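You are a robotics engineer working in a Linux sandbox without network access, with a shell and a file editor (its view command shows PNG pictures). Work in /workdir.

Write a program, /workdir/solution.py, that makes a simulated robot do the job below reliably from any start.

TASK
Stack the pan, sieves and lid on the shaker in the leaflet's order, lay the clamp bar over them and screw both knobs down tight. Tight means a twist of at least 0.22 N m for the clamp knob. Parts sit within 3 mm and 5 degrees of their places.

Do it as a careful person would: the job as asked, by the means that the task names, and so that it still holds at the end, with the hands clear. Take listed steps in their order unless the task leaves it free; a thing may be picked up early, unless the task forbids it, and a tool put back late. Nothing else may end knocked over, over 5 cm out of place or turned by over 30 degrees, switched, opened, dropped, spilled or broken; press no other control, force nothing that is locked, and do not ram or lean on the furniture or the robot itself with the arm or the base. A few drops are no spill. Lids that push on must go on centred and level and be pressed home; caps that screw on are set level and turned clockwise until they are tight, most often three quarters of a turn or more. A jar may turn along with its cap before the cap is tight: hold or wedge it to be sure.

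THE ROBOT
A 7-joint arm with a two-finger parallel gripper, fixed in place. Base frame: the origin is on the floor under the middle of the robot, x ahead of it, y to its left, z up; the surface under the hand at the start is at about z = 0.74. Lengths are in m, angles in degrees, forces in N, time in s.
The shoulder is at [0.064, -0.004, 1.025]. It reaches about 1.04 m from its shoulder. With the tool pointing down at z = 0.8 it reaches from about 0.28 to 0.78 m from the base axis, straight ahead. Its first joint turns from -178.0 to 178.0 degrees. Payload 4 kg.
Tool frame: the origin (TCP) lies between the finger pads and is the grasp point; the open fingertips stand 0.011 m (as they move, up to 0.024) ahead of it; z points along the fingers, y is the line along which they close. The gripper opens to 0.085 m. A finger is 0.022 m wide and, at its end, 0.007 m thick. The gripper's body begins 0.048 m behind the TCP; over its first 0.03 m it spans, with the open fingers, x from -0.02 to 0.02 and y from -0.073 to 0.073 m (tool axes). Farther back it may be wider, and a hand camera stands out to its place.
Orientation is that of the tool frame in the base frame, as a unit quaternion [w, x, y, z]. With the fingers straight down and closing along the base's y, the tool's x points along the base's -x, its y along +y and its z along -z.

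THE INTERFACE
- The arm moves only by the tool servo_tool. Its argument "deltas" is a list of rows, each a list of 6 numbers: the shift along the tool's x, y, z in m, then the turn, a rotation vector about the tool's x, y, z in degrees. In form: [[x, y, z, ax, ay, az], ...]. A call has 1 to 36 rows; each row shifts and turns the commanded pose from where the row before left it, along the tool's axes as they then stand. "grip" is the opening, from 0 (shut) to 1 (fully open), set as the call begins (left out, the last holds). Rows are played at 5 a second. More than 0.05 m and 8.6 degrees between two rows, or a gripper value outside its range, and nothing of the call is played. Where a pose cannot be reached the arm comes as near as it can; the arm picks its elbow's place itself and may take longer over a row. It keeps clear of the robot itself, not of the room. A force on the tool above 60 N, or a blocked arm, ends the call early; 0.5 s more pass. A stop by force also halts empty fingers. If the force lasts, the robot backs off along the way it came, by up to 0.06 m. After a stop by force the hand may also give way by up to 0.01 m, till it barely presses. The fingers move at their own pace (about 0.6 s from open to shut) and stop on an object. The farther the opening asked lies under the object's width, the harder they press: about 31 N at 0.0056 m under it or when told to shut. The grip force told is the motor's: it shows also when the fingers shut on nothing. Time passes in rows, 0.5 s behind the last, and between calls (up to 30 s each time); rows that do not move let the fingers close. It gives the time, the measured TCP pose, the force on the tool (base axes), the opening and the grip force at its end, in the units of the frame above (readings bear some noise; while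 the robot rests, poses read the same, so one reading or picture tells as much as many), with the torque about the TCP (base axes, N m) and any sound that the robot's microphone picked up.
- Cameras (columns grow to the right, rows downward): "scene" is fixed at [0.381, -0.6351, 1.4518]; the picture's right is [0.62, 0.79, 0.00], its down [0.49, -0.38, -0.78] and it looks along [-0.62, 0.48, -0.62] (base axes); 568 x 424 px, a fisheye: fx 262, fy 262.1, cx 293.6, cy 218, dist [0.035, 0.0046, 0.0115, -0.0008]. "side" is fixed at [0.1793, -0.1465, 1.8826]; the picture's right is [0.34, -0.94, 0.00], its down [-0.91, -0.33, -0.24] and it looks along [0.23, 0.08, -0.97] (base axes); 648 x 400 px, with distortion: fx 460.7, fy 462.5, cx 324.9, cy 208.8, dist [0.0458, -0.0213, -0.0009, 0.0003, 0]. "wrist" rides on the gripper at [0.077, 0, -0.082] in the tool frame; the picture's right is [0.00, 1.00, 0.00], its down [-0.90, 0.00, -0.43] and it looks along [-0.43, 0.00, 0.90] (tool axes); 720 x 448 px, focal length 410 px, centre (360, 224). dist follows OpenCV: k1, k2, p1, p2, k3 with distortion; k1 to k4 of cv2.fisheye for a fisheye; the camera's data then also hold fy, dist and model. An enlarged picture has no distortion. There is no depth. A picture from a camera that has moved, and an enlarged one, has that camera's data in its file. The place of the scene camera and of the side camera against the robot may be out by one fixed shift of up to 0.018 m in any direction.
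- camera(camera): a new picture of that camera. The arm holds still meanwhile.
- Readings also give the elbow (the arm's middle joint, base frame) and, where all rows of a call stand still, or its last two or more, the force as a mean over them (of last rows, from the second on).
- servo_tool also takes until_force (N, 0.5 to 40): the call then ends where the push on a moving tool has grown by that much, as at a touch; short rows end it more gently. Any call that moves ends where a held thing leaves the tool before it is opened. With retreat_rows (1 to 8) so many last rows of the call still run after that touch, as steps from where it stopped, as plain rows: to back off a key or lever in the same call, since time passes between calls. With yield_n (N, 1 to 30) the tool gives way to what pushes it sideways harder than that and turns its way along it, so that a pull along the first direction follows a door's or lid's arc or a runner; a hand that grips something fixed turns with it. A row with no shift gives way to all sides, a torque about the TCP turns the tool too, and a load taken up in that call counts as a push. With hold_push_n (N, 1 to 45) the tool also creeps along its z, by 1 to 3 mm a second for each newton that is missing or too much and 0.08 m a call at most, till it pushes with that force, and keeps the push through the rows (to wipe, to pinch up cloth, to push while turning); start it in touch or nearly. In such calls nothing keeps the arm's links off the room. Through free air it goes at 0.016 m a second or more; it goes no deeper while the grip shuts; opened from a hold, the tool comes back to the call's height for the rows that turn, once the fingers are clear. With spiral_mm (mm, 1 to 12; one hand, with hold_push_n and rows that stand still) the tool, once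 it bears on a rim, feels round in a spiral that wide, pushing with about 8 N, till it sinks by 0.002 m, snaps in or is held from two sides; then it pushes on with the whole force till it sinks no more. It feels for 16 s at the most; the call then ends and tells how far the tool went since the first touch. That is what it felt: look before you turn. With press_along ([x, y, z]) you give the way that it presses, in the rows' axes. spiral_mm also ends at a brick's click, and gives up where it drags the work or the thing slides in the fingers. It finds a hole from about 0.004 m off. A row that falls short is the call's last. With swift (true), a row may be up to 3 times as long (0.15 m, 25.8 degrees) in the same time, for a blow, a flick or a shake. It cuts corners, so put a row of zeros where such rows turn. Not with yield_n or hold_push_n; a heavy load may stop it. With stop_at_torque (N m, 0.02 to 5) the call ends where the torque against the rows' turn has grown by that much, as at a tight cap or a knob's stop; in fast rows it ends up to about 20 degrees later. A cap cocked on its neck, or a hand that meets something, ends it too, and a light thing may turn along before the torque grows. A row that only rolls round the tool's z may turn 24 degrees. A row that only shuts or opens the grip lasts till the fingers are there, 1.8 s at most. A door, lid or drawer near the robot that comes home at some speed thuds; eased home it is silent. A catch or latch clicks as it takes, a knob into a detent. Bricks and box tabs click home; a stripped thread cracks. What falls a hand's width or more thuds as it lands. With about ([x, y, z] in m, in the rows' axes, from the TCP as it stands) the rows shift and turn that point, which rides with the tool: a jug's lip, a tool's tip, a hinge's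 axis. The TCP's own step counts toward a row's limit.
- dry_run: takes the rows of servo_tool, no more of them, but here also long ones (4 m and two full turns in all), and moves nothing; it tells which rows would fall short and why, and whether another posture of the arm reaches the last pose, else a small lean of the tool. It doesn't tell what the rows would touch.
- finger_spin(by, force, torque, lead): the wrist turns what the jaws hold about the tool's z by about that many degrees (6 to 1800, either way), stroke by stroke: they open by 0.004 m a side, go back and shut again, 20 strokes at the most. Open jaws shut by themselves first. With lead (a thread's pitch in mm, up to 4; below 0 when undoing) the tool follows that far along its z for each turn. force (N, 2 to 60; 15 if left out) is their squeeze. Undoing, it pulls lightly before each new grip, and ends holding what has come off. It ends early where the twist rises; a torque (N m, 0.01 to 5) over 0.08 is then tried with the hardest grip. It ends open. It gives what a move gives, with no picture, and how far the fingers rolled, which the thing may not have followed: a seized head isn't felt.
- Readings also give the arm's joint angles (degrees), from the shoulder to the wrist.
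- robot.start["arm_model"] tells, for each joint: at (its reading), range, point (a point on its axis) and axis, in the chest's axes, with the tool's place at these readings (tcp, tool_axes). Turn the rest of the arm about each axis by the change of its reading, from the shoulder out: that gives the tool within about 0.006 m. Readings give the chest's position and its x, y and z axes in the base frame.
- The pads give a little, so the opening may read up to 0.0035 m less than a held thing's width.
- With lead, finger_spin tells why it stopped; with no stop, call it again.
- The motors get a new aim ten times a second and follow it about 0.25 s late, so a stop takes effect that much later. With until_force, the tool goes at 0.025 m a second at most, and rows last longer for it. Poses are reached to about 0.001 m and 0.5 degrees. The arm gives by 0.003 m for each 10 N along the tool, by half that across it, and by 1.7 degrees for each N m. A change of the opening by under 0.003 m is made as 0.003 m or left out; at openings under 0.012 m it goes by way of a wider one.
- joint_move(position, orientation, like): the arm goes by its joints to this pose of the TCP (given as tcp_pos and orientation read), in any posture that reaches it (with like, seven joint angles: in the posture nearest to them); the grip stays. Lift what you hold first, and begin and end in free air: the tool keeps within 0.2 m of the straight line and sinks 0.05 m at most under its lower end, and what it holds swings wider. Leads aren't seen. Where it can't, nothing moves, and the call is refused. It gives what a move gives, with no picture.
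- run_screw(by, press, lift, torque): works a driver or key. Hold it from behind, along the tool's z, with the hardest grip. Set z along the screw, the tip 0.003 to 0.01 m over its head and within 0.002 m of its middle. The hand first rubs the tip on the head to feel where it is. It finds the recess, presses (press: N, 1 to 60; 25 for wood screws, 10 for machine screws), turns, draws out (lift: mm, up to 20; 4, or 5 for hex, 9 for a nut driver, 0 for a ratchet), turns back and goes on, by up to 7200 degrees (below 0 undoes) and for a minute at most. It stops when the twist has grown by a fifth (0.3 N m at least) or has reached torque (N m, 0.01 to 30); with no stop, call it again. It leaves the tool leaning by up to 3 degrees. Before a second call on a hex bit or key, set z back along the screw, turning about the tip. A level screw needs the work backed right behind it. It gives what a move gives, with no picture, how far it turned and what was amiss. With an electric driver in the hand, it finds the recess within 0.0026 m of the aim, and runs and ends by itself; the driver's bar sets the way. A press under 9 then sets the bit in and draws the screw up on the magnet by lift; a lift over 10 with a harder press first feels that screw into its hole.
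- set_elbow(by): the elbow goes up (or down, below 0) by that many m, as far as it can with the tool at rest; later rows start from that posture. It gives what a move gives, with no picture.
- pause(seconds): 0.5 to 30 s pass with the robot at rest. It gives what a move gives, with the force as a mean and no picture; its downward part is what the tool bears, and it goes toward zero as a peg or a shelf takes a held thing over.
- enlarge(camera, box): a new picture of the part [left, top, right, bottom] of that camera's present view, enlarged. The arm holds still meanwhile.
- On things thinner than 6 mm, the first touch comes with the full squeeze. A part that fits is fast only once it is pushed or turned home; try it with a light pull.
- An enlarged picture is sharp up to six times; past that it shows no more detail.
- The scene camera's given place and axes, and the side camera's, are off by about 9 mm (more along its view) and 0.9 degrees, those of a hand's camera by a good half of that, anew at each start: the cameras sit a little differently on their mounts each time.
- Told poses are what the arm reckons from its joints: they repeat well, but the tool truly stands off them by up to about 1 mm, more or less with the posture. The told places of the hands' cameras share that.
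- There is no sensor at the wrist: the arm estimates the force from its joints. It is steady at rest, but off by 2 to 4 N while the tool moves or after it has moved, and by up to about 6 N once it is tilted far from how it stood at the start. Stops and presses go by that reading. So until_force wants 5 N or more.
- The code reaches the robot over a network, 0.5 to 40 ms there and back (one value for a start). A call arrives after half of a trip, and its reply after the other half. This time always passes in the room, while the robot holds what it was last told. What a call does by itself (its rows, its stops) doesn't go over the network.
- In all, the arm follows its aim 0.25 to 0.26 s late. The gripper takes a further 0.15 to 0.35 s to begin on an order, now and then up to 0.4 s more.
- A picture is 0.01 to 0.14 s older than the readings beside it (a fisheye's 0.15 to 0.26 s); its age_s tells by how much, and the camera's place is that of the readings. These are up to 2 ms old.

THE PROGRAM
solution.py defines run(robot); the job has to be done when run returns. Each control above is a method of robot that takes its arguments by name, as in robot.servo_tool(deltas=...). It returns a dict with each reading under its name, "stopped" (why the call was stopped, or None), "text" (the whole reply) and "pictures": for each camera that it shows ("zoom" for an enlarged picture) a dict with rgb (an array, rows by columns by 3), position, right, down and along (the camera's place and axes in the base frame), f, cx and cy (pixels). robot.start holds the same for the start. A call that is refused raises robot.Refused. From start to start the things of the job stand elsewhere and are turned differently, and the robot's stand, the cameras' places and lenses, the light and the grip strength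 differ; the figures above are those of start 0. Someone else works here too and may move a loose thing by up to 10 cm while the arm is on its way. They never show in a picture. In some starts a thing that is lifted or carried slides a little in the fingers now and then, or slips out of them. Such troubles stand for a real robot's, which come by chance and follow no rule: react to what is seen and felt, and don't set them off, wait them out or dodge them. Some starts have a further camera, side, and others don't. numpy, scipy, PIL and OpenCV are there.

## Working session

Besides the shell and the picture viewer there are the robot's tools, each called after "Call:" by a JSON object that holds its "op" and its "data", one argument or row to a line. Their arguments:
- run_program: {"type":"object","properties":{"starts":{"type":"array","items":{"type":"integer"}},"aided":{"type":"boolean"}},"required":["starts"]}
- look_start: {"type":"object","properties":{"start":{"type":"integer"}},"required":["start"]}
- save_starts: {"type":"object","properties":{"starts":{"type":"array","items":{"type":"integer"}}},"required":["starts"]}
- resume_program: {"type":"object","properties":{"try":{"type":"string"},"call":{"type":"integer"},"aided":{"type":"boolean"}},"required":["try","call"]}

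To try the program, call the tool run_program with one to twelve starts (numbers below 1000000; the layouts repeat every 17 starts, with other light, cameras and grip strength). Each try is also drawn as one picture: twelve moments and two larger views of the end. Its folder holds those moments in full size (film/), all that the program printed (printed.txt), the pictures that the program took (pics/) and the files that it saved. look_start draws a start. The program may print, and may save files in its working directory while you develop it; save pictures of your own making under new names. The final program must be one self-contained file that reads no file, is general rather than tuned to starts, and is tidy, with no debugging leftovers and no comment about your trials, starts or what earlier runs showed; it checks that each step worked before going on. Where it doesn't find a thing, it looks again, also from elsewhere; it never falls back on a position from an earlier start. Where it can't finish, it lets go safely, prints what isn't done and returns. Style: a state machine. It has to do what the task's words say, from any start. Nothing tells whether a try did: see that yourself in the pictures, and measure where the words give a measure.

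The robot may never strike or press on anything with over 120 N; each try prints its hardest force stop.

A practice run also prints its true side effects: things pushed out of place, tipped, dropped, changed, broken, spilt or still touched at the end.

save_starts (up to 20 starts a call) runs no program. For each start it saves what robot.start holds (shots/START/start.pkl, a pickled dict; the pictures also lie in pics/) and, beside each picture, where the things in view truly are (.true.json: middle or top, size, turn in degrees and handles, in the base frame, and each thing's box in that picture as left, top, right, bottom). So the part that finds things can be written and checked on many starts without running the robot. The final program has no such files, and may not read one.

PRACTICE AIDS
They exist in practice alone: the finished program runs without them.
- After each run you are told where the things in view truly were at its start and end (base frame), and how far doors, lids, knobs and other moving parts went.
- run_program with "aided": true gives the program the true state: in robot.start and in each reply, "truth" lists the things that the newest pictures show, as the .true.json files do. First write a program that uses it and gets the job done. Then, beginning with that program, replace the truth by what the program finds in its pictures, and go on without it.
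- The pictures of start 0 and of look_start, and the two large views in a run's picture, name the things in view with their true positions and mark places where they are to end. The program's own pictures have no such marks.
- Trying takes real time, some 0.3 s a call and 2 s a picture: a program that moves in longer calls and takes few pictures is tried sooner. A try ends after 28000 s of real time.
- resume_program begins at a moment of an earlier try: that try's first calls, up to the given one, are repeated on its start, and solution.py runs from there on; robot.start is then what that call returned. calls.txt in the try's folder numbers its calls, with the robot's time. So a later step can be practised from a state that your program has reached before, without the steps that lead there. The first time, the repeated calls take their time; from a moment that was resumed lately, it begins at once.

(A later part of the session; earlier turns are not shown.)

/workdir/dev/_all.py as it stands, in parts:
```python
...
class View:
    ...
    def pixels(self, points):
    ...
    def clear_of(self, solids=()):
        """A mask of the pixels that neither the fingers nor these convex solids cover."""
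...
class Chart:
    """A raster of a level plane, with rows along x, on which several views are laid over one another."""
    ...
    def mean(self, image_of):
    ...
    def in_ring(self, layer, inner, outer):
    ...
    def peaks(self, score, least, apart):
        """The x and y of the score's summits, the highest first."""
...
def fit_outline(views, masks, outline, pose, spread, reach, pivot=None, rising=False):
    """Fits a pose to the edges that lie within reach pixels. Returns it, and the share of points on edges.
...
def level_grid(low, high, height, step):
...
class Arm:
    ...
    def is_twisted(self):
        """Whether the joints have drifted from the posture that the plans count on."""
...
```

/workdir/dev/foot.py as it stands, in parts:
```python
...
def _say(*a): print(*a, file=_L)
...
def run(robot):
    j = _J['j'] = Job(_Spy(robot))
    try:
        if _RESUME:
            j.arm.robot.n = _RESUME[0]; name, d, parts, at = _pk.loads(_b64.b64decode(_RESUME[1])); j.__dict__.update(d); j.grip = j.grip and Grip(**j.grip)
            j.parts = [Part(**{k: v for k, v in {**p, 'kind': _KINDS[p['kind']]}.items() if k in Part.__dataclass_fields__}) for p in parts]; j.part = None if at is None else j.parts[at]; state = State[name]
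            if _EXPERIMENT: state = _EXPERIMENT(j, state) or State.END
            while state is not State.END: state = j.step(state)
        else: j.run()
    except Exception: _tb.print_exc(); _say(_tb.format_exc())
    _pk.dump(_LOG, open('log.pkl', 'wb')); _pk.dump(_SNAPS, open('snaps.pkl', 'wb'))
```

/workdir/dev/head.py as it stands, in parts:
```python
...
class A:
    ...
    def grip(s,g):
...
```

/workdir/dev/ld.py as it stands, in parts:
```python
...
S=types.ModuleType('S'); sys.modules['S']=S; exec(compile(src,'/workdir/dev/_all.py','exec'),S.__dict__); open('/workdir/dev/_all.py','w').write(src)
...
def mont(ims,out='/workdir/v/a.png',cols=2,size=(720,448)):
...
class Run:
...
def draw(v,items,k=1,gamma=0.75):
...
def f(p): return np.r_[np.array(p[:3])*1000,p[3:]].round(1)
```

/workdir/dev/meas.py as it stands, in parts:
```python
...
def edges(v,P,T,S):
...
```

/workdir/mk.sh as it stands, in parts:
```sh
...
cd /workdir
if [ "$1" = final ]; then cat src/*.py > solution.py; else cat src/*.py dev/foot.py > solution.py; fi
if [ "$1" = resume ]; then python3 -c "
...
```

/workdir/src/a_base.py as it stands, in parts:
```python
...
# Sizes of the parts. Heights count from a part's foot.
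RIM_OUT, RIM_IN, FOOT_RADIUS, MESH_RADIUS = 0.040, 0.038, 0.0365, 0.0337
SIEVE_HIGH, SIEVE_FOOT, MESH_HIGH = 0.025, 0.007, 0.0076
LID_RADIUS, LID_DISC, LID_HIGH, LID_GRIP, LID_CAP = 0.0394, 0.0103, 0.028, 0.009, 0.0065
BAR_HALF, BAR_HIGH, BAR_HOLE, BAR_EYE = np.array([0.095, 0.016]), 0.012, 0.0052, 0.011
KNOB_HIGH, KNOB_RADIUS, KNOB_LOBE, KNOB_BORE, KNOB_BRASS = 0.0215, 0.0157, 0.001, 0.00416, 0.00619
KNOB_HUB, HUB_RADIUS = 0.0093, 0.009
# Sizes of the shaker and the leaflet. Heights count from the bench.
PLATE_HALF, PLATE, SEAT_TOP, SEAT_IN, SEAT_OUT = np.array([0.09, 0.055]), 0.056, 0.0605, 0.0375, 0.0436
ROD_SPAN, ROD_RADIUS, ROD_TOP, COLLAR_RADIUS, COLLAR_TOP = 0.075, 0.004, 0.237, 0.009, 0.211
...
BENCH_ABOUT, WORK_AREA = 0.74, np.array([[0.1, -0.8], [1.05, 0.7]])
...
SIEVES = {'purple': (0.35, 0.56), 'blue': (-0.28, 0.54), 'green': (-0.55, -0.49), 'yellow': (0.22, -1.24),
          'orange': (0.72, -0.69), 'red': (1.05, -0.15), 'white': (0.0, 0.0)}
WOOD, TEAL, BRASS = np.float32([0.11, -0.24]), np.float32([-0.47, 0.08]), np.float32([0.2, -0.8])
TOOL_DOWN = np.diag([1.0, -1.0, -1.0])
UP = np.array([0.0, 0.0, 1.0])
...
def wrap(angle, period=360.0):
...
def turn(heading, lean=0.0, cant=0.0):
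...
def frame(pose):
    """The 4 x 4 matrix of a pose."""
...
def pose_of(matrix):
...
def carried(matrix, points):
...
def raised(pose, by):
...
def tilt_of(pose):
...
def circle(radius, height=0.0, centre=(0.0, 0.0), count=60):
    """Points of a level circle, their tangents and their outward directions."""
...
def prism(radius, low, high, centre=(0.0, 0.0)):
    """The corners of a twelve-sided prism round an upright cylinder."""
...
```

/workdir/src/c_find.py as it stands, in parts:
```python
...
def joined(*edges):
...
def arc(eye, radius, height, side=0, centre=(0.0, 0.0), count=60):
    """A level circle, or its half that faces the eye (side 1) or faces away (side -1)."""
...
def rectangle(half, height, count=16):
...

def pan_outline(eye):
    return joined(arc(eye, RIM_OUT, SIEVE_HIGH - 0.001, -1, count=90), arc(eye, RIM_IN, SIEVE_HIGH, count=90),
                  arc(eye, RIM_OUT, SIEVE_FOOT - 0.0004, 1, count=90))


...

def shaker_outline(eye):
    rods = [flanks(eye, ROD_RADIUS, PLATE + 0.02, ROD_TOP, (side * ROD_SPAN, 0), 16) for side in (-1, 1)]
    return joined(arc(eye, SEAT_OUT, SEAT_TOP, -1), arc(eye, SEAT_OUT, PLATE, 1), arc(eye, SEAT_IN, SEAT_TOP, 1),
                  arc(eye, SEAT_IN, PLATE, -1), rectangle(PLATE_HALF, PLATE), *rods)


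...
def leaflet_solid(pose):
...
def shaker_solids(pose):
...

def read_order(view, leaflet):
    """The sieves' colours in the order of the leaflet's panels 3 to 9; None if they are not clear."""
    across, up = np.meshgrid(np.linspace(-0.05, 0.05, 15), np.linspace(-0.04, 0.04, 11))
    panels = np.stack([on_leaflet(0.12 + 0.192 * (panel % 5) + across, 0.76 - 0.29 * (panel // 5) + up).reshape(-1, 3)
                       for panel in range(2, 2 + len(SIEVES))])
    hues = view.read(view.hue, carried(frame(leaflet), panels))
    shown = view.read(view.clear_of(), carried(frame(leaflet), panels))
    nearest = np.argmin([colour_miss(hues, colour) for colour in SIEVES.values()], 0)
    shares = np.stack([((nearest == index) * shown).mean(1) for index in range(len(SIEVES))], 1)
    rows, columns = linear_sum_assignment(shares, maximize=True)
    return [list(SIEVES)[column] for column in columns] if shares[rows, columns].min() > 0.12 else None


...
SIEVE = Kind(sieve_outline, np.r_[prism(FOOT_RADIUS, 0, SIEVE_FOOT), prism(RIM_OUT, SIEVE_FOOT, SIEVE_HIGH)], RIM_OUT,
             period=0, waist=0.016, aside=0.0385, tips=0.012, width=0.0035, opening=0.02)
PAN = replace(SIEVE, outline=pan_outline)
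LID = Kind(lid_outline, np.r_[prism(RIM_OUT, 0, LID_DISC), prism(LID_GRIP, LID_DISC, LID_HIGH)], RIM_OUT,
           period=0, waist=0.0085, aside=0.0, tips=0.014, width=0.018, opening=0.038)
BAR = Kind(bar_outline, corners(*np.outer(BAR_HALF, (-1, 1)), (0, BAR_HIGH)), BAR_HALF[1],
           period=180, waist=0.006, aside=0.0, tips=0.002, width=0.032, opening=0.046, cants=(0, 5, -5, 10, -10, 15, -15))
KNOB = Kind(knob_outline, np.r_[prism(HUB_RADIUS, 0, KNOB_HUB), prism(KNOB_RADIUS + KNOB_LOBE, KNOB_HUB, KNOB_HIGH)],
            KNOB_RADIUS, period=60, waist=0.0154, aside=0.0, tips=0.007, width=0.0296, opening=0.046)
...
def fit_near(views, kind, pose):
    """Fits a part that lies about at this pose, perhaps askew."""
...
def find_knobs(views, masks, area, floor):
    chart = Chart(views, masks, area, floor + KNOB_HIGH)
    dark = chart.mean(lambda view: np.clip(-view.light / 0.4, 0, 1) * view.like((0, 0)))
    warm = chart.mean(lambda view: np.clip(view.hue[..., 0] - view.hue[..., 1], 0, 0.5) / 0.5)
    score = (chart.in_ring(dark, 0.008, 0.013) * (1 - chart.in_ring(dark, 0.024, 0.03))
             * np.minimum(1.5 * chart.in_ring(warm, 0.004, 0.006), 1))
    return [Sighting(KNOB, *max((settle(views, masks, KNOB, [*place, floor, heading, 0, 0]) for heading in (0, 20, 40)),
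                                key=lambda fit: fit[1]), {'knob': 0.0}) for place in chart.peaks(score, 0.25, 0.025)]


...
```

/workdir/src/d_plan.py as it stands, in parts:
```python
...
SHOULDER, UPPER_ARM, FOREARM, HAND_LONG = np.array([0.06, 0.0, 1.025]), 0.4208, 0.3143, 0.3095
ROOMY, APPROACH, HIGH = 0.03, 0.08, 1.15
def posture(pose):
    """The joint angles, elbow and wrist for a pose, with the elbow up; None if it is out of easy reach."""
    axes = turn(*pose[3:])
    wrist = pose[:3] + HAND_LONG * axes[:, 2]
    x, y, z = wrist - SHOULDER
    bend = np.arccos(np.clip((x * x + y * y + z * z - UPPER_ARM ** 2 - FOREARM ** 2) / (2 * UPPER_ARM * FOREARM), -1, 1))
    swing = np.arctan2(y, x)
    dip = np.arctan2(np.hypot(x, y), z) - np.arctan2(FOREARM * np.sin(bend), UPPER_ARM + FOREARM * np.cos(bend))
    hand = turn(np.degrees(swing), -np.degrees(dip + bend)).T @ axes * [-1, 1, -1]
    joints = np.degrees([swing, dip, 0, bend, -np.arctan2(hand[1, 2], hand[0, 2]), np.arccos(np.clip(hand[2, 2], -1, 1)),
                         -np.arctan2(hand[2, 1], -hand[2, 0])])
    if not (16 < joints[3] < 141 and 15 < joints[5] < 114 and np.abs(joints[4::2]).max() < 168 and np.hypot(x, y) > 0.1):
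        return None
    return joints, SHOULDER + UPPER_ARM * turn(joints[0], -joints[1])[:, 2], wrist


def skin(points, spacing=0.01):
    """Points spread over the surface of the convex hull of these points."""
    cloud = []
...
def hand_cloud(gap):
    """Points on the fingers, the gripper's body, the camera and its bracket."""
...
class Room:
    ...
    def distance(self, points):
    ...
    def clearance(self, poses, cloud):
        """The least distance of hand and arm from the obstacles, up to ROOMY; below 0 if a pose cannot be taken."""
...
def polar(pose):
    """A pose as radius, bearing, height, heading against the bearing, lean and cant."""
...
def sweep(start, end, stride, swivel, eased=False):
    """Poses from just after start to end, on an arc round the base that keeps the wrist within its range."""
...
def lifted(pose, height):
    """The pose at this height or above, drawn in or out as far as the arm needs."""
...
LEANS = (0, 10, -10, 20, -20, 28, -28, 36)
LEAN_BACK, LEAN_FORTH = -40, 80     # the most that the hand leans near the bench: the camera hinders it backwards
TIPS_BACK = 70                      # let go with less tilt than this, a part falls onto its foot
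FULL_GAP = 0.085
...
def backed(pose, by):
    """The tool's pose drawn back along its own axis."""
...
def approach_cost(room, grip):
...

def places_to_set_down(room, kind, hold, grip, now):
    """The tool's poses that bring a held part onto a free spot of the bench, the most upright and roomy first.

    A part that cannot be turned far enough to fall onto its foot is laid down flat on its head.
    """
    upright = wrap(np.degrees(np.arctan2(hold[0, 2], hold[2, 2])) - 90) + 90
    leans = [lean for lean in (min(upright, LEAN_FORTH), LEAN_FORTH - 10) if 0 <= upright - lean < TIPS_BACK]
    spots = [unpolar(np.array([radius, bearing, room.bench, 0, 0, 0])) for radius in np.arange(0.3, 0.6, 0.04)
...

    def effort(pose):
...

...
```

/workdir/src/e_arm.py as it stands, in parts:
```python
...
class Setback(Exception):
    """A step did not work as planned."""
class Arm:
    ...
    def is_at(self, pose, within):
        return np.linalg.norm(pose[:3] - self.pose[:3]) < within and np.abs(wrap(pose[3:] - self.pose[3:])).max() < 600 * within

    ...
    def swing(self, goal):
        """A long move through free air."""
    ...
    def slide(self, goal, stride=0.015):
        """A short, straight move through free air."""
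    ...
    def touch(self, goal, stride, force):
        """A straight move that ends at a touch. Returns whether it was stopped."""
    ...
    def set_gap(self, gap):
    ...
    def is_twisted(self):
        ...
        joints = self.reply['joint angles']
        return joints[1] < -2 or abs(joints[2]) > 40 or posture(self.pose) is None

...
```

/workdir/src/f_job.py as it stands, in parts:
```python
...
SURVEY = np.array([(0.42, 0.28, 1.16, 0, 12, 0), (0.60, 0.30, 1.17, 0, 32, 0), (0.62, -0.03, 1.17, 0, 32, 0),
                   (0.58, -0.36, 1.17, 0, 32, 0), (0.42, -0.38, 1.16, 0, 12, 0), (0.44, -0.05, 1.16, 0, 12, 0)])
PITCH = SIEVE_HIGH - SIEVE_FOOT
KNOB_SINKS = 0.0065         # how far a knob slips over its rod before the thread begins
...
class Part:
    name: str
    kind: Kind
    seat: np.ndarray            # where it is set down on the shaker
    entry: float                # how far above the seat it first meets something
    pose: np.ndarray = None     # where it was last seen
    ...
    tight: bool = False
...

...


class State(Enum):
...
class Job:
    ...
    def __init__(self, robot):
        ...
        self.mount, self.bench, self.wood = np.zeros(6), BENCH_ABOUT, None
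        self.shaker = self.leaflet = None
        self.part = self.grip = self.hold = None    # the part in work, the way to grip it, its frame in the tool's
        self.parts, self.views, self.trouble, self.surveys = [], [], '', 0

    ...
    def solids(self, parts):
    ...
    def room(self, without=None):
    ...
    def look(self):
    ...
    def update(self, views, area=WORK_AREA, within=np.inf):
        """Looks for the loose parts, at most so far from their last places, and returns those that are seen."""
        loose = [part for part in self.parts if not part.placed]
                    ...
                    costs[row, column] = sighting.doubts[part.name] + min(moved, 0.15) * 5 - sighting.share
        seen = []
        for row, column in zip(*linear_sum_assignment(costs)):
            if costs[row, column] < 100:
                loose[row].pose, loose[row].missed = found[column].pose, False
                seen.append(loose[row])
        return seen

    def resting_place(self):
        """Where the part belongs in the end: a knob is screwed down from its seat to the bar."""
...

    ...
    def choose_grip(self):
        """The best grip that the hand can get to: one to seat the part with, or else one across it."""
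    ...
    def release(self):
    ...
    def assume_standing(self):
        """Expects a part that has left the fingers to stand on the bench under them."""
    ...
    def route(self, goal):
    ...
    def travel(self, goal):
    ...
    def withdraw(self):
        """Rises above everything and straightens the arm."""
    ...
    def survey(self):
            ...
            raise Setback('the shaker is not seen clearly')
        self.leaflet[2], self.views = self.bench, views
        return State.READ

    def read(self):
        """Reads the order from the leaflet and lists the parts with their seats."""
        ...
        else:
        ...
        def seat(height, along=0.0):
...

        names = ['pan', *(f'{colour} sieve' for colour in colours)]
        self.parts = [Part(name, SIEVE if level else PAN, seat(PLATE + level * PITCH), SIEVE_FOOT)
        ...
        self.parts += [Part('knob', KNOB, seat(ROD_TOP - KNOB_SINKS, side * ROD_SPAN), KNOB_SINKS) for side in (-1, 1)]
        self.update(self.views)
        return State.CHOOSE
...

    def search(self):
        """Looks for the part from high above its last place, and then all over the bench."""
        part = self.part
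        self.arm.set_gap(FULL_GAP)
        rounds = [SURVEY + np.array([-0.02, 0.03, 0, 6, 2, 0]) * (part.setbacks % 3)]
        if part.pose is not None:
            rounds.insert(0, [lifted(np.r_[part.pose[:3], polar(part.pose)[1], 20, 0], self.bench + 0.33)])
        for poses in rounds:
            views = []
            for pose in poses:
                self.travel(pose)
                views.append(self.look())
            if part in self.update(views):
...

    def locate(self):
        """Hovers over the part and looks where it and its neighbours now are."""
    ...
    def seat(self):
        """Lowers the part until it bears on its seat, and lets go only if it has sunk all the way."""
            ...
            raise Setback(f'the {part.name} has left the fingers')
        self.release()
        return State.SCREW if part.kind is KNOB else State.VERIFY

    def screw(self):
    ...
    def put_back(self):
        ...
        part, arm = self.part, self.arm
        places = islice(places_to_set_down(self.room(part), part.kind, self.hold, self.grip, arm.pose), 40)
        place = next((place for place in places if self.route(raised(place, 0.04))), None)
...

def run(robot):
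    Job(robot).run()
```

View /workdir/v/a.png

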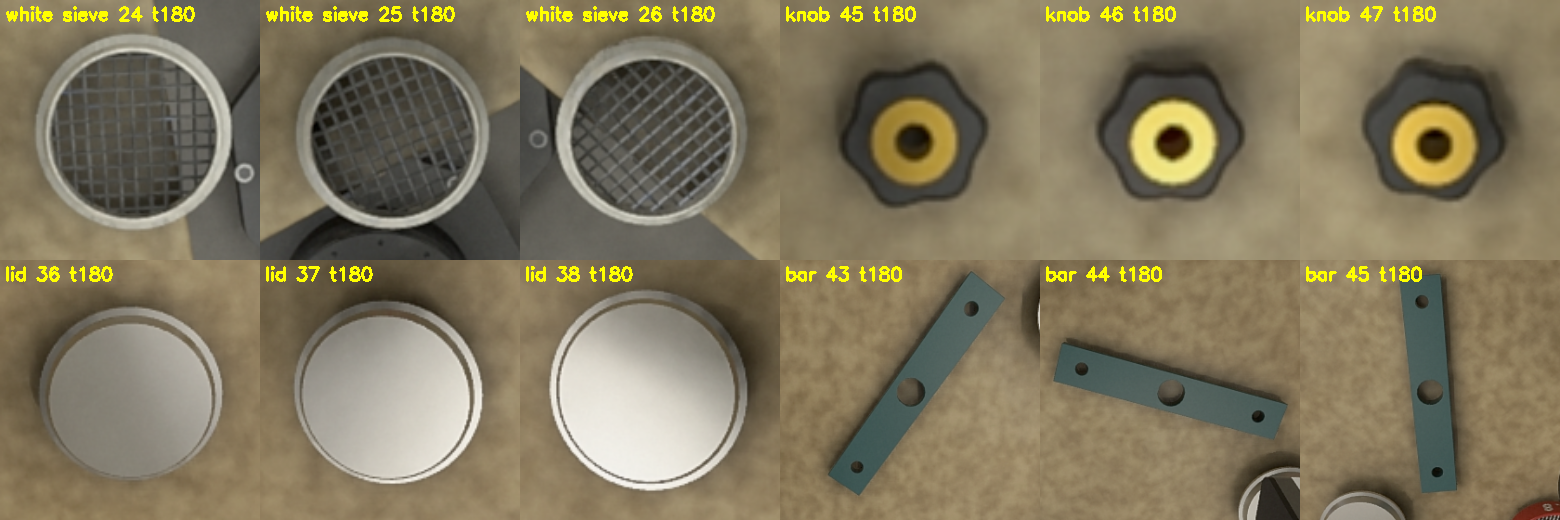

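```bash
cd /workdir && python3 - <<'E'
def edit(p):
    global s,path
    path='/workdir/'+p; s=open(path).read()
def rep(a,b):
    global s
    assert s.count(a)>=1,a
    s=s.replace(a,b); open(path,'w').write(s)
def between(a,b): return s[s.index(a):s.index(b)] if b else s[s.index(a):]
edit('src/c_find.py')
rep(between("def pan_outline","def shaker_outline"),'''def passing(eye, points, height):
    """How far from the axis the rays from these points to the eye pass a level plane."""
    return np.linalg.norm((points + (eye - points) * (height - points[:, 2:]) / (eye[2] - points[:, 2:]))[:, :2], axis=1)


def foot_outline(eye, top):
    """Pan, sieve or lid from below."""
    step, tangents = arc(eye, RIM_OUT, SIEVE_FOOT, count=90)
    shown = passing(eye, step, 0.0) > FOOT_RADIUS + 0.001
    return joined(arc(eye, FOOT_RADIUS, 0.0, count=90), (step[shown], tangents[shown]), arc(eye, RIM_OUT, top, 1))


def pan_outline(eye):
    if eye[2] < 0:
        return foot_outline(eye, SIEVE_HIGH)
    return joined(arc(eye, RIM_OUT, SIEVE_HIGH - 0.001, -1, count=90), arc(eye, RIM_IN, SIEVE_HIGH, count=90),
                  arc(eye, RIM_OUT, SIEVE_FOOT - 0.0004, 1, count=90))


def sieve_outline(eye):
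    if eye[2] < 0:
        return joined(pan_outline(eye), arc(eye, MESH_RADIUS, 0.0))
    mesh, tangents = arc(eye, MESH_RADIUS, MESH_HIGH)
    shown = passing(eye, mesh, SIEVE_HIGH) < RIM_IN - 0.002
    return joined(pan_outline(eye), (mesh[shown], tangents[shown]))


def lid_outline(eye):
    if eye[2] < 0:
        return foot_outline(eye, LID_DISC)
    return joined(arc(eye, LID_RADIUS, LID_DISC, count=90), arc(eye, LID_CAP, LID_HIGH, count=24),
                  arc(eye, LID_GRIP - 0.0003, LID_DISC - 0.0005, 1, count=24))


def bar_outline(eye):
    face = BAR_HIGH if eye[2] > 0 else 0.0
    holes = [arc(eye, BAR_HOLE, face, 0, (side * ROD_SPAN, 0), 16) for side in (-1, 1)]
    return joined(rectangle(BAR_HALF, face, 24), arc(eye, BAR_EYE, face, count=30), *holes)


def knob_outline(eye):
    _, forward, out = circle(1.0, count=72)
    angle = 6 * np.arctan2(out[:, 1:2], out[:, :1])
    radius = KNOB_RADIUS + KNOB_LOBE * np.cos(angle)
    points, tangents = radius * out, radius * forward - 6 * KNOB_LOBE * np.sin(angle) * out
    tangents /= np.linalg.norm(tangents, axis=1, keepdims=True)
    near = ((eye - points) * np.cross(tangents, UP)).sum(1, keepdims=True) > 0
    points += np.where(near == (eye[2] > 0), KNOB_HUB * UP, (KNOB_HIGH - 0.0012) * UP - 0.0007 * out)
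    face, brass = (KNOB_HIGH, KNOB_BRASS) if eye[2] > 0 else (0.0, HUB_RADIUS)
    return joined((points, tangents), arc(eye, KNOB_BORE, face, count=24), arc(eye, brass, face, count=24))


''')
rep('''def read_order(view''','''def find_spots(views, bench):
    """Points of a grid on the bench that lie well inside its edges."""
    chart = Chart(views, [view.clear_of() for view in views], WORK_AREA, bench, 0.005)
    wood = cv2.morphologyEx(np.uint8(chart.mean(lambda view: view.bench) > 0.6), cv2.MORPH_OPEN, np.ones((5, 5)))
    outline = cv2.convexHull(max(cv2.findContours(wood, cv2.RETR_EXTERNAL, cv2.CHAIN_APPROX_SIMPLE)[0], key=cv2.contourArea))
    return [chart.origin + chart.step * np.array([row, column, 0])
            for row, column in product(*(range(0, count, 6) for count in chart.shape))
            if cv2.pointPolygonTest(outline, (column, row), True) * chart.step > 0.11]


def read_order(view''')
s+='''

# ---------------------------------------------------------------- parts that have fallen

def evidence_of(view, kind, colour, known):
    """From -1 to 1 for each pixel: how much it speaks for a part of this colour, and not for the known solids."""
    like = view.like(colour) * (np.clip(-view.light / 0.4, 0, 1) if kind is KNOB else 1)
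    evidence = np.where(view.bench > 0, -1.0, np.where(view.clear_of(known) > 0, 0.4 + 0.6 * like, like - 0.4))
    return cv2.GaussianBlur(np.float32(evidence) * view.clear_of(), (0, 0), 1.5)


def fill_silhouettes(views, evidences, kind, middle, bench):
    """The pose near this place whose silhouettes cover most evidence, and that evidence per area of the part."""
    chance, hull = np.random.default_rng(0), ConvexHull(kind.solid - kind.waist * UP)
    a, b, c = hull.points[hull.simplices].transpose(1, 0, 2)
    areas = np.linalg.norm(np.cross(b - a, c - a), axis=1)
    faces = np.searchsorted(np.cumsum(areas) / areas.sum(), np.linspace(0.001, 0.999, 240))
    surface = np.einsum('pk,pkx->px', chance.dirichlet((1, 1, 1), len(faces)), hull.points[hull.simplices[faces]])
    places, turns = np.tile(middle, (2500, 1)), Rotation.from_quat(chance.normal(size=(2500, 4)))
    for scatter in np.geomspace(0.3, 0.02, 12):
        places = places + chance.normal(size=places.shape) * scatter * np.abs(kind.solid).max()
        turns = Rotation.from_rotvec(chance.normal(size=places.shape) * scatter) * turns
        axes = turns.as_matrix()
        points = surface @ axes.transpose(0, 2, 1)
        places[:, 2] = np.maximum(places[:, 2], bench - points[..., 2].min(1))
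        scores = 0.0
        for view, evidence in zip(views, evidences):
            sight = (view.eye - middle) / np.linalg.norm(view.eye - middle)
            facing = np.abs(sight @ axes @ hull.equations[faces, :3].T)
            scores = scores + 2 * (facing * view.read(evidence, points + places[:, None])).mean(1) / len(views)
        best = np.argsort(-scores)[:100].repeat(15)
        places, turns = places[best], turns[best]
    matrix = np.eye(4)
    matrix[:3, :3], matrix[:3, 3] = turns[0].as_matrix(), places[0]
    return pose_of(matrix @ frame([0, 0, -kind.waist, 0, 0, 0])), scores.max()


def find_fallen(views, kind, colour, known, area, levels):
    """Looks for a part in any attitude on one of these levels, the bench first. Returns its pose and share."""
    evidences = {view: evidence_of(view, kind, colour, known) for view in views}
    masks = {view: view.clear_of() for view in views}
    blobs = []
    for level in levels:
        chart = Chart(views, masks.values(), area, level + 0.015, 0.002)
        layer = chart.mean(evidences.get)
        score = chart.in_ring(layer, 0, 0.7 * kind.radius) - chart.in_ring(layer, 1.4 * kind.radius, 2 * kind.radius).clip(0)
        blobs += [np.r_[place, level + 0.015] for place in chart.peaks(score, 0.2, 2 * kind.radius)[:3]]
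    best = None, 0.0
    for blob in blobs:
        near = [view for view in views if view.read(masks[view], blob[None])[0] > 0.5]
        if len(near) < 2:
            continue
        pose, cover = fill_silhouettes(near, [evidences[view] for view in near], kind, blob, levels[0])
        if cover < 0.25:
            continue
        middle, height = carried(frame(pose), kind.waist * UP), kind.solid[:, 2].max()
        guesses = [frame(pose), frame(pose) @ frame([0, 0, height, 0, 0, 180]),
                   frame([*middle[:2], levels[0], pose[3], 0, 0]), frame([*middle[:2], levels[0] + height, pose[3], 0, 180])]
        for guess, spin in product(guesses, (0, 20, 40) if kind is KNOB else (0,)):
            pose, share = fit_near(near, kind, fit_near(near, kind, pose_of(guess @ frame([0, 0, 0, spin, 0, 0])))[0])
            if share > best[1] and carried(frame(pose), kind.solid)[:, 2].min() > levels[0] - 0.004:
                best = pose, share
    return best
'''
open(path,'w').write(s)

edit('src/d_plan.py')
rep(between("    joints = np.degrees([swing","    return joints, SHOULDER"),'''    joints = np.degrees([swing, dip, 0, bend, -np.arctan2(hand[1, 2], hand[0, 2]), np.arccos(np.clip(hand[2, 2], -1, 1)),
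                         -np.arctan2(hand[2, 1], -hand[2, 0])])
    if hand[1, 1] > 0.9995:     # only a hand in the arm's plane can bend through the stretched wrist
        joints[4:] = 0, np.degrees(np.arctan2(hand[0, 2], hand[2, 2])), 0
    elif joints[5] < 15 or abs(joints[4]) > 120:
        return None
    if not (16 < joints[3] < 141 and abs(joints[5]) < 114 and abs(joints[6]) < 168 and np.hypot(x, y) > 0.1):
        return None
''')
rep("LEAN_BACK, LEAN_FORTH = -40, 80 ","LEAN_BACK, LEAN_FORTH = -40, 85 ")
rep("TIPS_BACK = 70 ","TIPS_BACK = 66 ")
rep(between("def places_to_set_down",None),'''def ways_to_set_down(room, spots, kind, hold, grip, now):
    """Ways that bring a held part down onto a free spot of the bench, the most upright and roomy first.

    A part that cannot be turned far enough to fall onto its foot is laid down flat on its head.
    """
    upright = wrap(np.degrees(np.arctan2(hold[0, 2], hold[2, 2])) - 90) + 90
    leans = [min(upright, LEAN_FORTH)] if upright < LEAN_FORTH + TIPS_BACK else []
    cloud = np.r_[hand_cloud(grip.opening), carried(hold, skin(kind.solid))]

    def effort(pose):
        return np.linalg.norm(pose[:2] - now[:2]) + 3 * abs(polar(pose)[0] - 0.45) + abs(wrap(pose[3] - now[3])) / 600

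    for lean, margin in product([*leans, upright - 180] if upright > 120 else leans, (0.04, 0.015, -0.015)):
        low = lean > LEANS[-1] + 8
        load = carried(frame([0, 0, 0, 0, lean, 0]) @ hold, kind.solid)
        lowest = min(load[:, 2].min(), (hand_cloud(grip.opening) @ turn(0, lean)[2]).min() - 0.012 * low)
        around = skin(prism(np.abs(kind.solid[:, 0]).max() + margin, 0.01, SIEVE_HIGH), 0.02)
        headings = [(spot, polar(np.r_[spot, 0, 0, 0])[1] + twist) for spot in spots if room.distance(around + spot) >= ROOMY
                    for twist in ((0,) if low else range(-150, 151, 30))]
        poses = [np.r_[spot - turn(heading) @ np.r_[load[:, :2].mean(0), lowest], heading, lean, 0] for spot, heading in headings]
        for pose in sorted(poses, key=effort):
            way = [raised(pose, 0.04), pose]
            if low:
                way = [np.r_[pose[:2], pose[2] + 0.07, pose[3], 10, 0], raised(pose, 0.07), pose]
            if approach_cost(room, replace(grip, pose=pose)) < 1 and room.clearance(sweep(*way[:2], 0.02, 8), cloud) > 0.01:
                yield way
''')
edit('src/e_arm.py')
rep("        return np.linalg.norm(pose[:3] - self.pose[:3]) < within and np.abs(wrap(pose[3:] - self.pose[3:])).max() < 600 * within",
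"""        twist = Rotation.from_matrix(self.tool[:3, :3].T @ turn(*pose[3:])).magnitude()
        return np.linalg.norm(pose[:3] - self.pose[:3]) < within and twist < 10 * within""")
rep("return joints[1] < -2 or abs(joints[2]) > 40 or posture(self.pose) is None","return joints[1] < -2 or abs(joints[2]) > 40 or joints[5] < 10 or posture(self.pose) is None")
edit('src/f_job.py')
rep(between("        places = islice(","        self.release()\n        arm.slide(backed(arm.pose, APPROACH))\n        self.assume"),'''        ways = ways_to_set_down(self.room(part), self.spots, part.kind, self.hold, self.grip, arm.pose)
        way = next((way for way in islice(ways, 40) if self.route(way[0])), None)
        if way is None:
            raise Setback(f'there is no free spot for the {part.name}')
        self.travel(way[0])
        for pose in way[1:-1]:
            arm.swing(pose)
        arm.touch(raised(way[-1], -0.01 if len(way) == 2 else 0), 0.003, 6)
''')
rep("self.leaflet[2], self.views = self.bench, views","self.leaflet[2], self.views, self.spots = self.bench, views, find_spots(views, self.bench)")
rep("self.parts, self.views, self.trouble, self.surveys = [], [], '', 0","self.parts, self.views, self.spots, self.trouble, self.surveys = [], [], [], '', 0")
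rep('''and returns those that are seen."""''','''and returns the shares of those seen."""''')
rep("        seen = []\n","        seen = {}\n"); rep("                seen.append(loose[row])","                seen[loose[row]] = found[column].share")
rep(between("    def search(self)","    def locate(self)"),'''    def search(self):
        """Looks for the part from three sides of its last place, and then all over the bench."""
        part = self.part
        self.arm.set_gap(FULL_GAP)
        if part.pose is None or not self.spot_from_around():
            poses = SURVEY + np.array([-0.02, 0.03, 0, 6, 2, 0]) * (part.setbacks % 3)
            if not (self.spot_from(poses, WORK_AREA) and self.spot_from_around()):
                part.pose = None
                raise Setback(f'the {part.name} is not found')
        return State.LOCATE

''')
rep("    def resting_place(self):",'''    def spot_from(self, poses, area):
        """Looks from these poses for the part, upright or not. Returns whether it is seen."""
        part, views = self.part, []
        for pose in poses:
            if self.route(pose):
                self.travel(pose)
                views.append(self.look())
        if len(views) < 2:
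            raise Setback('there is no clear way')
        upright = self.update(views, area).get(part, 0.0)
        if upright > 0.68:
            return True
        top = min(part.seat[2], self.bench + COLLAR_TOP + BAR_HIGH)
        known = self.solids(other for other in self.parts if other is not part)
        pose, share = find_fallen(views, part.kind, part.colour, known, area, [self.bench, *{self.bench + PLATE, top}])
        if share > max(upright + 0.04, 0.52):
            part.pose, part.missed = pose, False
            if tilt_of(pose) < 4 and pose[2] < self.bench + 0.004:
                self.assume_standing()
        return bool(upright) or share > 0.52

    def spot_from_around(self):
        place, twist = self.part.pose, 20 * (self.part.setbacks % 3 - 1)
        poses = [lifted(backed(np.r_[place[:2], self.bench, polar(place)[1] + heading + twist, -10, 0], 0.3), place[2] + 0.14)
                 for heading in (-100, 0, 100)]
        return self.spot_from(poses, place[:2] + np.array([[-0.22], [0.22]]))

    def resting_place(self):''')
rep("    kind: Kind\n    seat:","    kind: Kind\n    colour: tuple\n    seat:")
rep(between("        names = ['pan'","        self.update(self.views)"),'''        stack = [('pan', PAN, GREY), *((f'{colour} sieve', SIEVE, SIEVES[colour]) for colour in colours), ('lid', LID, GREY)]
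        self.parts = [Part(*part, seat(PLATE + level * PITCH), SIEVE_FOOT) for level, part in enumerate(stack)]
        self.parts.append(Part('bar', BAR, TEAL, seat(COLLAR_TOP), ROD_TOP - COLLAR_TOP))
        self.parts += [Part('knob', KNOB, GREY, seat(ROD_TOP - KNOB_SINKS, side * ROD_SPAN), KNOB_SINKS) for side in (-1, 1)]
''')
edit('src/a_base.py')
rep("WOOD, TEAL, BRASS = np.float32([0.11, -0.24]), np.float32([-0.47, 0.08]), np.float32([0.2, -0.8])","WOOD, TEAL, BRASS, GREY = np.float32([(0.11, -0.24), (-0.47, 0.08), (0.2, -0.8), (0.0, 0.0)])")
edit('src/c_find.py')
rep("view.like((0, 0))","view.like(GREY)")
edit('src/f_job.py'); rep("    colour: tuple","    colour: np.ndarray")
E
./mk.sh; cat > dev/t36.py <<'E'
# fallen finder on STRAY/SEARCH triples
import sys; sys.path.insert(0,'/workdir/dev')
from ld import *
KIND=lambda n: S.KNOB if n=='knob' else S.BAR if n=='bar' else S.LID if n=='lid' else S.PAN if n=='pan' else S.SIEVE
COL=lambda n: S.TEAL if n=='bar' else S.SIEVES.get(n.split()[0],S.GREY)
ims=[]
for d in sum((sorted(glob.glob(f'/workdir/runs/{a}')) for a in sys.argv[1:]),[]):
    R=Run(d.split('/')[-1]); b=R.last['bench']; i=0
    while i+2<len(R.log):
        E=R.log[i:i+3]
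        if not all(e['state'] in('STRAY','SEARCH') and e['part']==E[0]['part'] for e in E) or E[0]['tool'][2,3]>1.14: i+=1; continue
        e=E[0]; nm=e['part']; vs=[R.view(k) for k in range(i,i+3)]; i+=3
        c0=vs[1].tool[:3,3]; k=min((k for k,q in enumerate(e['parts']) if q[0]==nm and not q[3] and q[1] is not None),key=lambda k:np.linalg.norm(e['parts'][k][1][:2]-c0[:2]),default=None)
        if k is None: continue
        p=e['parts'][k][1]; T=[t for x in E for t in x['truth'] or [] if nm in t['name']]; t=min(T,key=lambda t:np.linalg.norm(t['centre'][:2]-p[:2]),default=None)
        known=[*S.shaker_solids(e['shaker']),S.leaflet_solid(e['leaflet'])]+[S.carried(S.frame(q[1]),KIND(q[0]).solid) for m,q in enumerate(e['parts']) if m!=k and q[1] is not None]
        top=min(e['parts'][k][2][2],b+S.COLLAR_TOP+S.BAR_HIGH); t0=time.time(); kind=KIND(nm)
        pose,share=S.find_fallen(vs,kind,COL(nm),known,p[:2]+np.array([[-.22],[.22]]),[b,*{b+S.PLATE,top}])
        mid=None if pose is None else S.carried(S.frame(pose),kind.solid[:,2].max()/2*S.UP)
        print(d[-7:],i-3,nm,t and (t['centre'],t['tilt']),'->',pose is not None and ((mid*1000).round(),round(S.tilt_of(pose))),round(share,2),f'{time.time()-t0:.0f}s')
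        if t and t['centre'][2]>0.7:
            v=vs[1]; x,y=(2*v.pixels(np.array(t['centre']))).astype(int).clip(0,[1440,896]); h={'knob':70,'bar':260}.get(nm,140); P=np.pad(draw(v,[(kind.outline,pose)],2),((300,300),(300,300),(0,0)))
            ims.append((f'{d[-3:]} {i-3}',P[y+300-h:y+300+h,x+300-h:x+300+h]))
mont(ims,cols=6,size=(260,260))
E
python3 dev/t36.py '018_*'
```

```text
1670 solution.py
tart110 17 green sieve ([0.188, 0.358, 0.012], 0) -> (array([286., 246., 752.]), 178) 0.19 31s
tart110 24 white sieve ([0.347, -0.183, 0.752], 180) -> (array([ 304., -197.,  751.]), 178) 0.25 31s
tart110 31 lid ([0.052, -0.453, 0.014], 0) -> (array([ 245., -386.,  754.]), 177) 0.11 14s
tart110 38 bar ([0.0, 0.269, 0.041], 21) -> (array([232., 189., 766.]), 160) 0.18 4s
tart110 45 knob ([0.548, -0.231, 0.75], 180) -> (array([ 398., -377.,  756.]), 9) 0.55 3s
tart115 15 pan ([0.637, 0.059, 0.752], 180) -> (array([637.,  60., 751.]), 177) 0.86 11s
tart115 22 green sieve ([0.437, 0.425, 0.752], 0) -> (array([436., 425., 753.]), 0) 0.82 10s
tart115 29 white sieve ([0.141, 0.301, 0.012], 0) -> (array([147., 154., 760.]), 164) 0.17 10s
tart115 36 lid ([0.442, -0.301, 0.754], 180) -> (array([ 442., -301.,  753.]), 177) 0.81 10s
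tart115 43 bar ([0.574, -0.247, 0.746], 180) -> (array([ 574., -246.,  746.]), 3) 0.91 18s
tart115 50 knob ([0.577, -0.061, 0.75], 0) -> (array([577., -60., 753.]), 2) 0.79 8s
```

```bash
cd /workdir && cat > dev/t37.py <<'E'
import sys; sys.path.insert(0,'/workdir/dev')
from ld import *
# dims of undersides: scan radius for each circle separately, pose flat at the fitted xy
ims=[]
for n,i,nm,kind,H in (('018_start115',15,'pan',S.PAN,.025),('018_start115',36,'lid',S.LID,.028),('018_start110',24,'white sieve',S.SIEVE,.025),('018_start110',45,'knob',S.KNOB,.0215)):
    R=Run(n); b=R.last['bench']; vs=[R.view(k) for k in range(i,i+3)]; ms=[v.clear_of() for v in vs]
    t=max((t for t in R.log[i]['truth'] if nm in t['name']),key=lambda t:t['tilt']); c=t['centre']
    fits=[S.fit_outline(vs,ms,kind.outline,[c[0],c[1],b+H,h,0,180],[.001,.001,0,8 if nm=='knob' else 0,0,0],6) for h in ((0,20,40) if nm=='knob' else (0,))]
    pose,sh=max(fits,key=lambda x:x[1]); print(nm,f(pose),round(sh,2), R.log[i]['parts'][10][1] if nm=='knob' else '')
    M=S.frame(pose)
    for z,rs in ((0,np.arange(.002,.013,.0002)),) if nm=='knob' else ((0,np.arange(.031,.039,.0002)),(.007,np.arange(.038,.042,.0002))):
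        prof=[]
        for r in rs:
            g=[np.linalg.norm(v.read(v.tone,S.carried(M,S.circle(r+.0002,z)[0]))-v.read(v.tone,S.carried(M,S.circle(r-.0002,z)[0])),axis=1) for v in vs]; prof.append(np.median(g))
        prof=np.array(prof); print('  z',z,[(round(rs[k]*1000,1),round(float(prof[k]),2)) for k in range(1,len(rs)-1) if prof[k]>=prof[k-1] and prof[k]>prof[k+1] and prof[k]>0.3*prof.max()])
    v=vs[1]; x,y=(2*v.pixels(np.array(c))).astype(int); h={'knob':60}.get(nm,140); P=np.pad(draw(v,[(kind.outline,pose)],2),((300,300),(300,300),(0,0))); ims.append((nm,P[y+300-h:y+300+h,x+300-h:x+300+h]))
    ev=S.evidence_of(v,kind,S.GREY,[]); P=np.pad(cv2.resize(ev,None,fx=2,fy=2),300); ims.append((nm,np.dstack([(P[y+300-h:y+300+h,x+300-h:x+300+h]*127+128)]*3).astype('u1')))
mont(ims,cols=4,size=(300,300))
E
python3 dev/t37.py
```

```text
pan [637.4  59.7 765.2   0.   -0.  180. ] 0.77 
  z 0 [(np.float64(34.8), 1.69), (np.float64(36.4), 0.69), (np.float64(37.0), 0.6)]
  z 0.007 [(np.float64(40.0), 1.52)]
lid [ 442.1 -300.9  768.2    0.    -0.   180. ] 0.78 
  z 0 [(np.float64(34.8), 1.79), (np.float64(36.2), 0.81), (np.float64(36.8), 0.75)]
  z 0.007 [(np.float64(40.0), 1.75)]
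white sieve [ 346.1 -182.5  764.1    0.    -0.   180. ] 0.63 
  z 0 [(np.float64(33.4), 2.32)]
  z 0.007 [(np.float64(40.0), 1.1)]
knob [ 548.  -230.4  760.6    6.4   -0.   180. ] 0.77 [  0.5576  -0.2108   0.7391 -71.698    0.       0.    ]
  z 0 [(np.float64(3.6), 3.26), (np.float64(9.2), 2.25), (np.float64(9.6), 2.22)]
```

View /workdir/v/a.png

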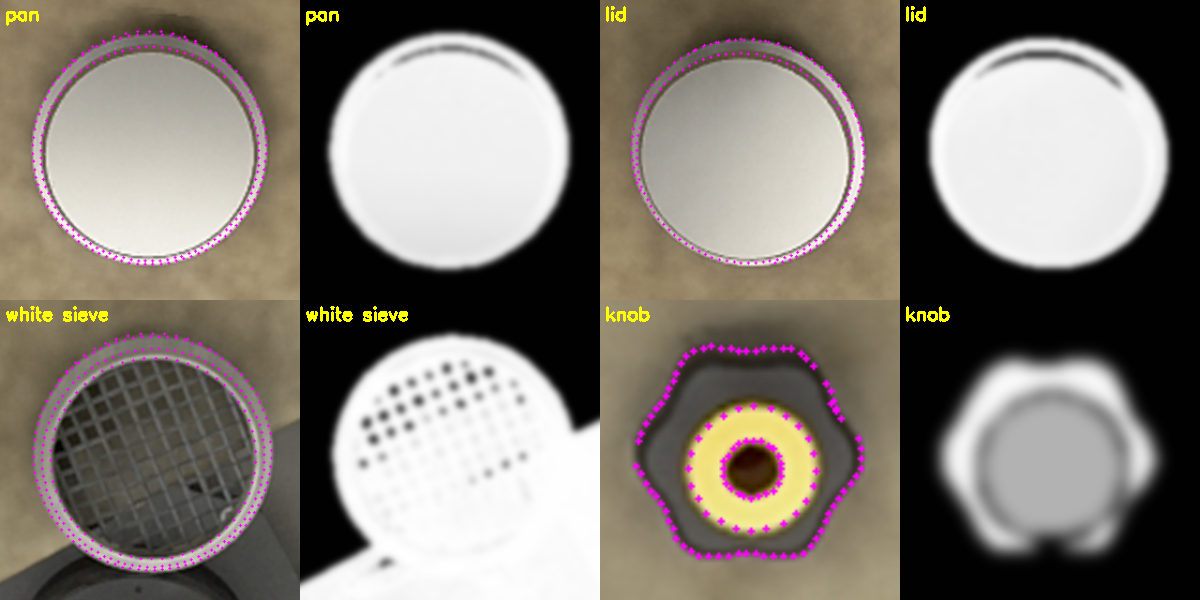

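```bash
cd /workdir && cat > dev/ed.py <<'E'
class F:
    def __init__(s,p): s.p='/workdir/'+p; s.s=open(s.p).read()
    def rep(s,a,b):
        assert s.s.count(a)>=1,a
        s.s=s.s.replace(a,b); open(s.p,'w').write(s.s); return s
    def span(s,a,b,new):
        i=s.s.index(a); j=s.s.index(b,i) if b else len(s.s)
        s.s=s.s[:i]+new+s.s[j:]; open(s.p,'w').write(s.s); return s
E
python3 - <<'E'
import sys; sys.path.insert(0,'/workdir/dev')
from ed import F
F('src/a_base.py').rep("0.040, 0.038, 0.0365, 0.0337","0.040, 0.038, 0.0348, 0.0337").rep("0.0093, 0.009\n","0.0093, 0.0094\n")
c=F('src/c_find.py')
c.span("def find_spots","def read_order",'''def find_top(views, bench):
    """The corners of the bench's top, as far as it is seen."""
    chart = Chart(views, [view.clear_of() for view in views], WORK_AREA, bench, 0.005)
    wood = cv2.morphologyEx(np.uint8(chart.mean(lambda view: view.bench) > 0.6), cv2.MORPH_OPEN, np.ones((5, 5)))
    outline = cv2.convexHull(max(cv2.findContours(wood, cv2.RETR_EXTERNAL, cv2.CHAIN_APPROX_SIMPLE)[0], key=cv2.contourArea))
    return chart.origin + chart.step * np.pad(outline[:, 0, ::-1], ((0, 0), (0, 1)))


''')
c.span("def evidence_of","def fill_silhouettes",'''def evidence_of(view, kind, colour, known, top):
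    """From -1 to 1 for each pixel: how much it speaks for a part of this colour, and not for the known solids."""
    like = view.like(colour)
    if kind is KNOB:
        like = np.maximum(like * np.clip(-view.light / 0.4, 0, 1), view.like(BRASS))
    evidence = np.where(view.bench > 0, -1.0, np.where(view.clear_of(known) > 0, 0.4 + 0.6 * like, 0.8 * like - 0.4))
    return cv2.GaussianBlur(np.float32(evidence) * (view.clear_of() - view.clear_of([top])), (0, 0), 1.5)


''')
c.span("def find_fallen",None,'''def find_fallen(views, kind, colour, known, top, area, levels):
    """Looks for a part in any attitude, on the bench's top or on these levels. Returns its pose and share."""
    bench, height = top[0, 2], kind.solid[:, 2].max()
    evidences = {view: evidence_of(view, kind, colour, known, top) for view in views}
    masks = {view: view.clear_of() for view in views}
    blobs = []
    for level in (bench, *levels):
        chart = Chart(views, masks.values(), area, level + 0.015, 0.002)
        layer = chart.mean(evidences.get)
        inside = chart.in_ring(layer, 0, 0.9 * kind.radius).clip(0)
        score = inside * (1 - chart.in_ring(layer, 1.4 * kind.radius, 2 * kind.radius))
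        blobs += [np.r_[place, level + 0.015] for place in chart.peaks(score, 0.15, 2 * kind.radius)[:3]]
    best = None, 0.0
    for blob in blobs:
        near = [view for view in views if view.read(masks[view], blob[None])[0] > 0.5]
        if len(near) < 2:
            continue
        pose, cover = fill_silhouettes(near, [evidences[view] for view in near], kind, blob, bench)
        middle = carried(frame(pose), kind.waist * UP)
        guesses = [frame(pose), frame(pose) @ frame([0, 0, height, 0, 0, 180]),
                   frame([*middle[:2], bench, pose[3], 0, 0]), frame([*middle[:2], bench + height, pose[3], 0, 180])]
        for guess, spin in product(guesses if cover > 0.2 else (), (0, 20, 40) if kind is KNOB else (0,)):
            pose, share = fit_near(near, kind, pose_of(guess @ frame([0, 0, 0, spin, 0, 0])))
            if share > 0.4:
                pose, share = fit_near(near, kind, pose)
            solid = carried(frame(pose), kind.solid)
            apart = min(np.linalg.norm(solid.mean(0) - other.mean(0)) for other in known) > 0.012
            if share > best[1] and apart and solid[:, 2].min() > bench - 0.004:
                best = pose, share
        if best[1] > 0.75:
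            break
    return best
''')
d=F('src/d_plan.py')
d.rep("def ways_to_set_down(room, spots,","def ways_to_set_down(room, top,")
d.rep('''    cloud = np.r_[hand_cloud(grip.opening), carried(hold, skin(kind.solid))]
''','''    cloud = np.r_[hand_cloud(grip.opening), carried(hold, skin(kind.solid))]
    spots, edges = level_grid(*WORK_AREA, room.bench, 0.03).reshape(-1, 3), ConvexHull(top[:, :2]).equations
    spots = spots[(spots[:, :2] @ edges[:, :2].T + edges[:, 2]).max(1) < -0.12]
''')
j=F('src/f_job.py')
j.rep("self.views, self.spots = self.bench, views, find_spots(views, self.bench)","self.views, self.top = self.bench, views, find_top(views, self.bench)")
j.rep("self.parts, self.views, self.spots, self.trouble, self.surveys = [], [], [], '', 0","self.parts, self.views, self.trouble, self.surveys = [], [], '', 0")
j.rep("self.shaker = self.leaflet = None","self.top = self.shaker = self.leaflet = None")
j.rep("self.spots, part.kind","self.top, part.kind")
j.span("        top = min(part.seat[2]","    def spot_from_around",'''        levels = {self.bench + PLATE, min(part.seat[2], self.bench + COLLAR_TOP + BAR_HIGH)}
        known = self.solids(other for other in self.parts if other is not part)
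        pose, share = find_fallen(views, part.kind, part.colour, known, self.top, area, sorted(levels))
        fallen = share > max(upright + 0.04, 0.58)
        if fallen:
            part.pose, part.missed = pose, False
            if tilt_of(pose) < 4 and pose[2] < self.bench + 0.004:
                self.assume_standing()
        return fallen or upright > 0

''')
F('dev/t36.py').rep("known,p[:2]+np.array([[-.22],[.22]]),[b,*{b+S.PLATE,top}])","known,TOP,p[:2]+np.array([[-.22],[.22]]),sorted({b+S.PLATE,top}))").rep("b=R.last['bench']; i=0","b=R.last['bench']; i=0; TOP=S.find_top([R.view(k) for k in range(10)],b)").rep("        top=min(","        if t and t['centre'][2]<0.7: continue\n        top=min(")
f=F('dev/foot.py')
f.rep("Part(**{k: v","Part(**{k: v")
f.rep("def run(robot):\n    j = _J","""_ff = find_fallen
def find_fallen(views, kind, *a):
    p, s = _ff(views, kind, *a); T = [(t['centre'], t['tilt']) for t in _J['j'].arm.robot.truth or [] if _J['j'].part.name in t['name']]
    _say('  fallen', p is not None and (carried(frame(p), kind.solid[:, 2].max() / 2 * UP) * 1000, round(tilt_of(p))), round(s, 2), 'truth', T); return p, s
def run(robot):
    j = _J""")
E
cat > dev/x_topple.py <<'E'
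_TOPPLE = ['pan', 'green sieve', 'white sieve', 'lid', 'knob']
def _tilt(j, name):
    c = j.part.pose[:2]; T = [t for t in j.arm.robot.truth or [] if name in t['name']]
    t = min(T, key=lambda t: np.linalg.norm(t['centre'][:2] - c), default=None); return t and (t['tilt'], round(1000 * np.linalg.norm(t['centre'][:2] - c)))
def _topple(j, name):
    part = j.part = next(p for p in j.parts if p.name == name); arm = j.arm
    if arm.is_twisted(): j.withdraw()
    if j.step(State.LOCATE) is not State.PICK: return
    fake = pose_of(frame(part.pose) @ frame([0, 0, 2 * part.kind.waist, 0, 0, 180]))
    real, part.pose = part.pose, fake; j.grip = j.choose_grip(); part.pose = real
    arm.set_gap(j.grip.opening); j.travel(backed(j.grip.pose, APPROACH))
    part.pose = fake; state = State.PICK; out = []
    while state not in (State.CARRY, State.END, State.GIVE_UP):
        was = state; state = j.step(state)
        if was is State.PUT_BACK: out.append(f'put l{arm.pose[4]:.0f} q{np.round(arm.reply["joint angles"]).astype(int)}')
        if was is State.PICK: out.append(f'pick l{j.grip.pose[4]:.0f}{"x" * j.grip.across}')
        if was in (State.SEARCH, State.LOCATE): out.append(f'{was.name[0]}{_tilt(j, name)}')
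    print(name, *out, state.name)
    if state is State.CARRY: j.step(State.PUT_BACK)
def _HOOK(j, state):
    if state is State.CHOOSE and not _J.get('on'):
        _J['on'] = 1
        for name in _TOPPLE:
            try: _topple(j, name)
            except Setback as e: print(name, 'SETBACK', e); _say('SETBACK', e); j.withdraw()
        return State.FINISH
E
./mk.sh with dev/x_topple.py; python3 dev/t36.py '018_*'
```

```text
1709 solution.py
tart110 24 white sieve ([0.347, -0.183, 0.752], 180) -> (array([ 346., -182.,  753.]), 179) 0.7 12s
tart110 45 knob ([0.548, -0.231, 0.75], 180) -> (array([ 548., -230.,  750.]), 179) 0.77 7s
tart115 15 pan ([0.637, 0.059, 0.752], 180) -> (array([637.,  60., 752.]), 179) 0.93 4s
tart115 22 green sieve ([0.437, 0.425, 0.752], 0) -> (array([436., 425., 753.]), 0) 0.82 6s
tart115 36 lid ([0.442, -0.301, 0.754], 180) -> (array([ 442., -301.,  754.]), 180) 0.92 4s
tart115 43 bar ([0.574, -0.247, 0.746], 180) -> (array([ 574., -246.,  746.]), 177) 0.91 4s
tart115 50 knob ([0.577, -0.061, 0.75], 0) -> (array([577., -60., 753.]), 2) 0.79 6s
```

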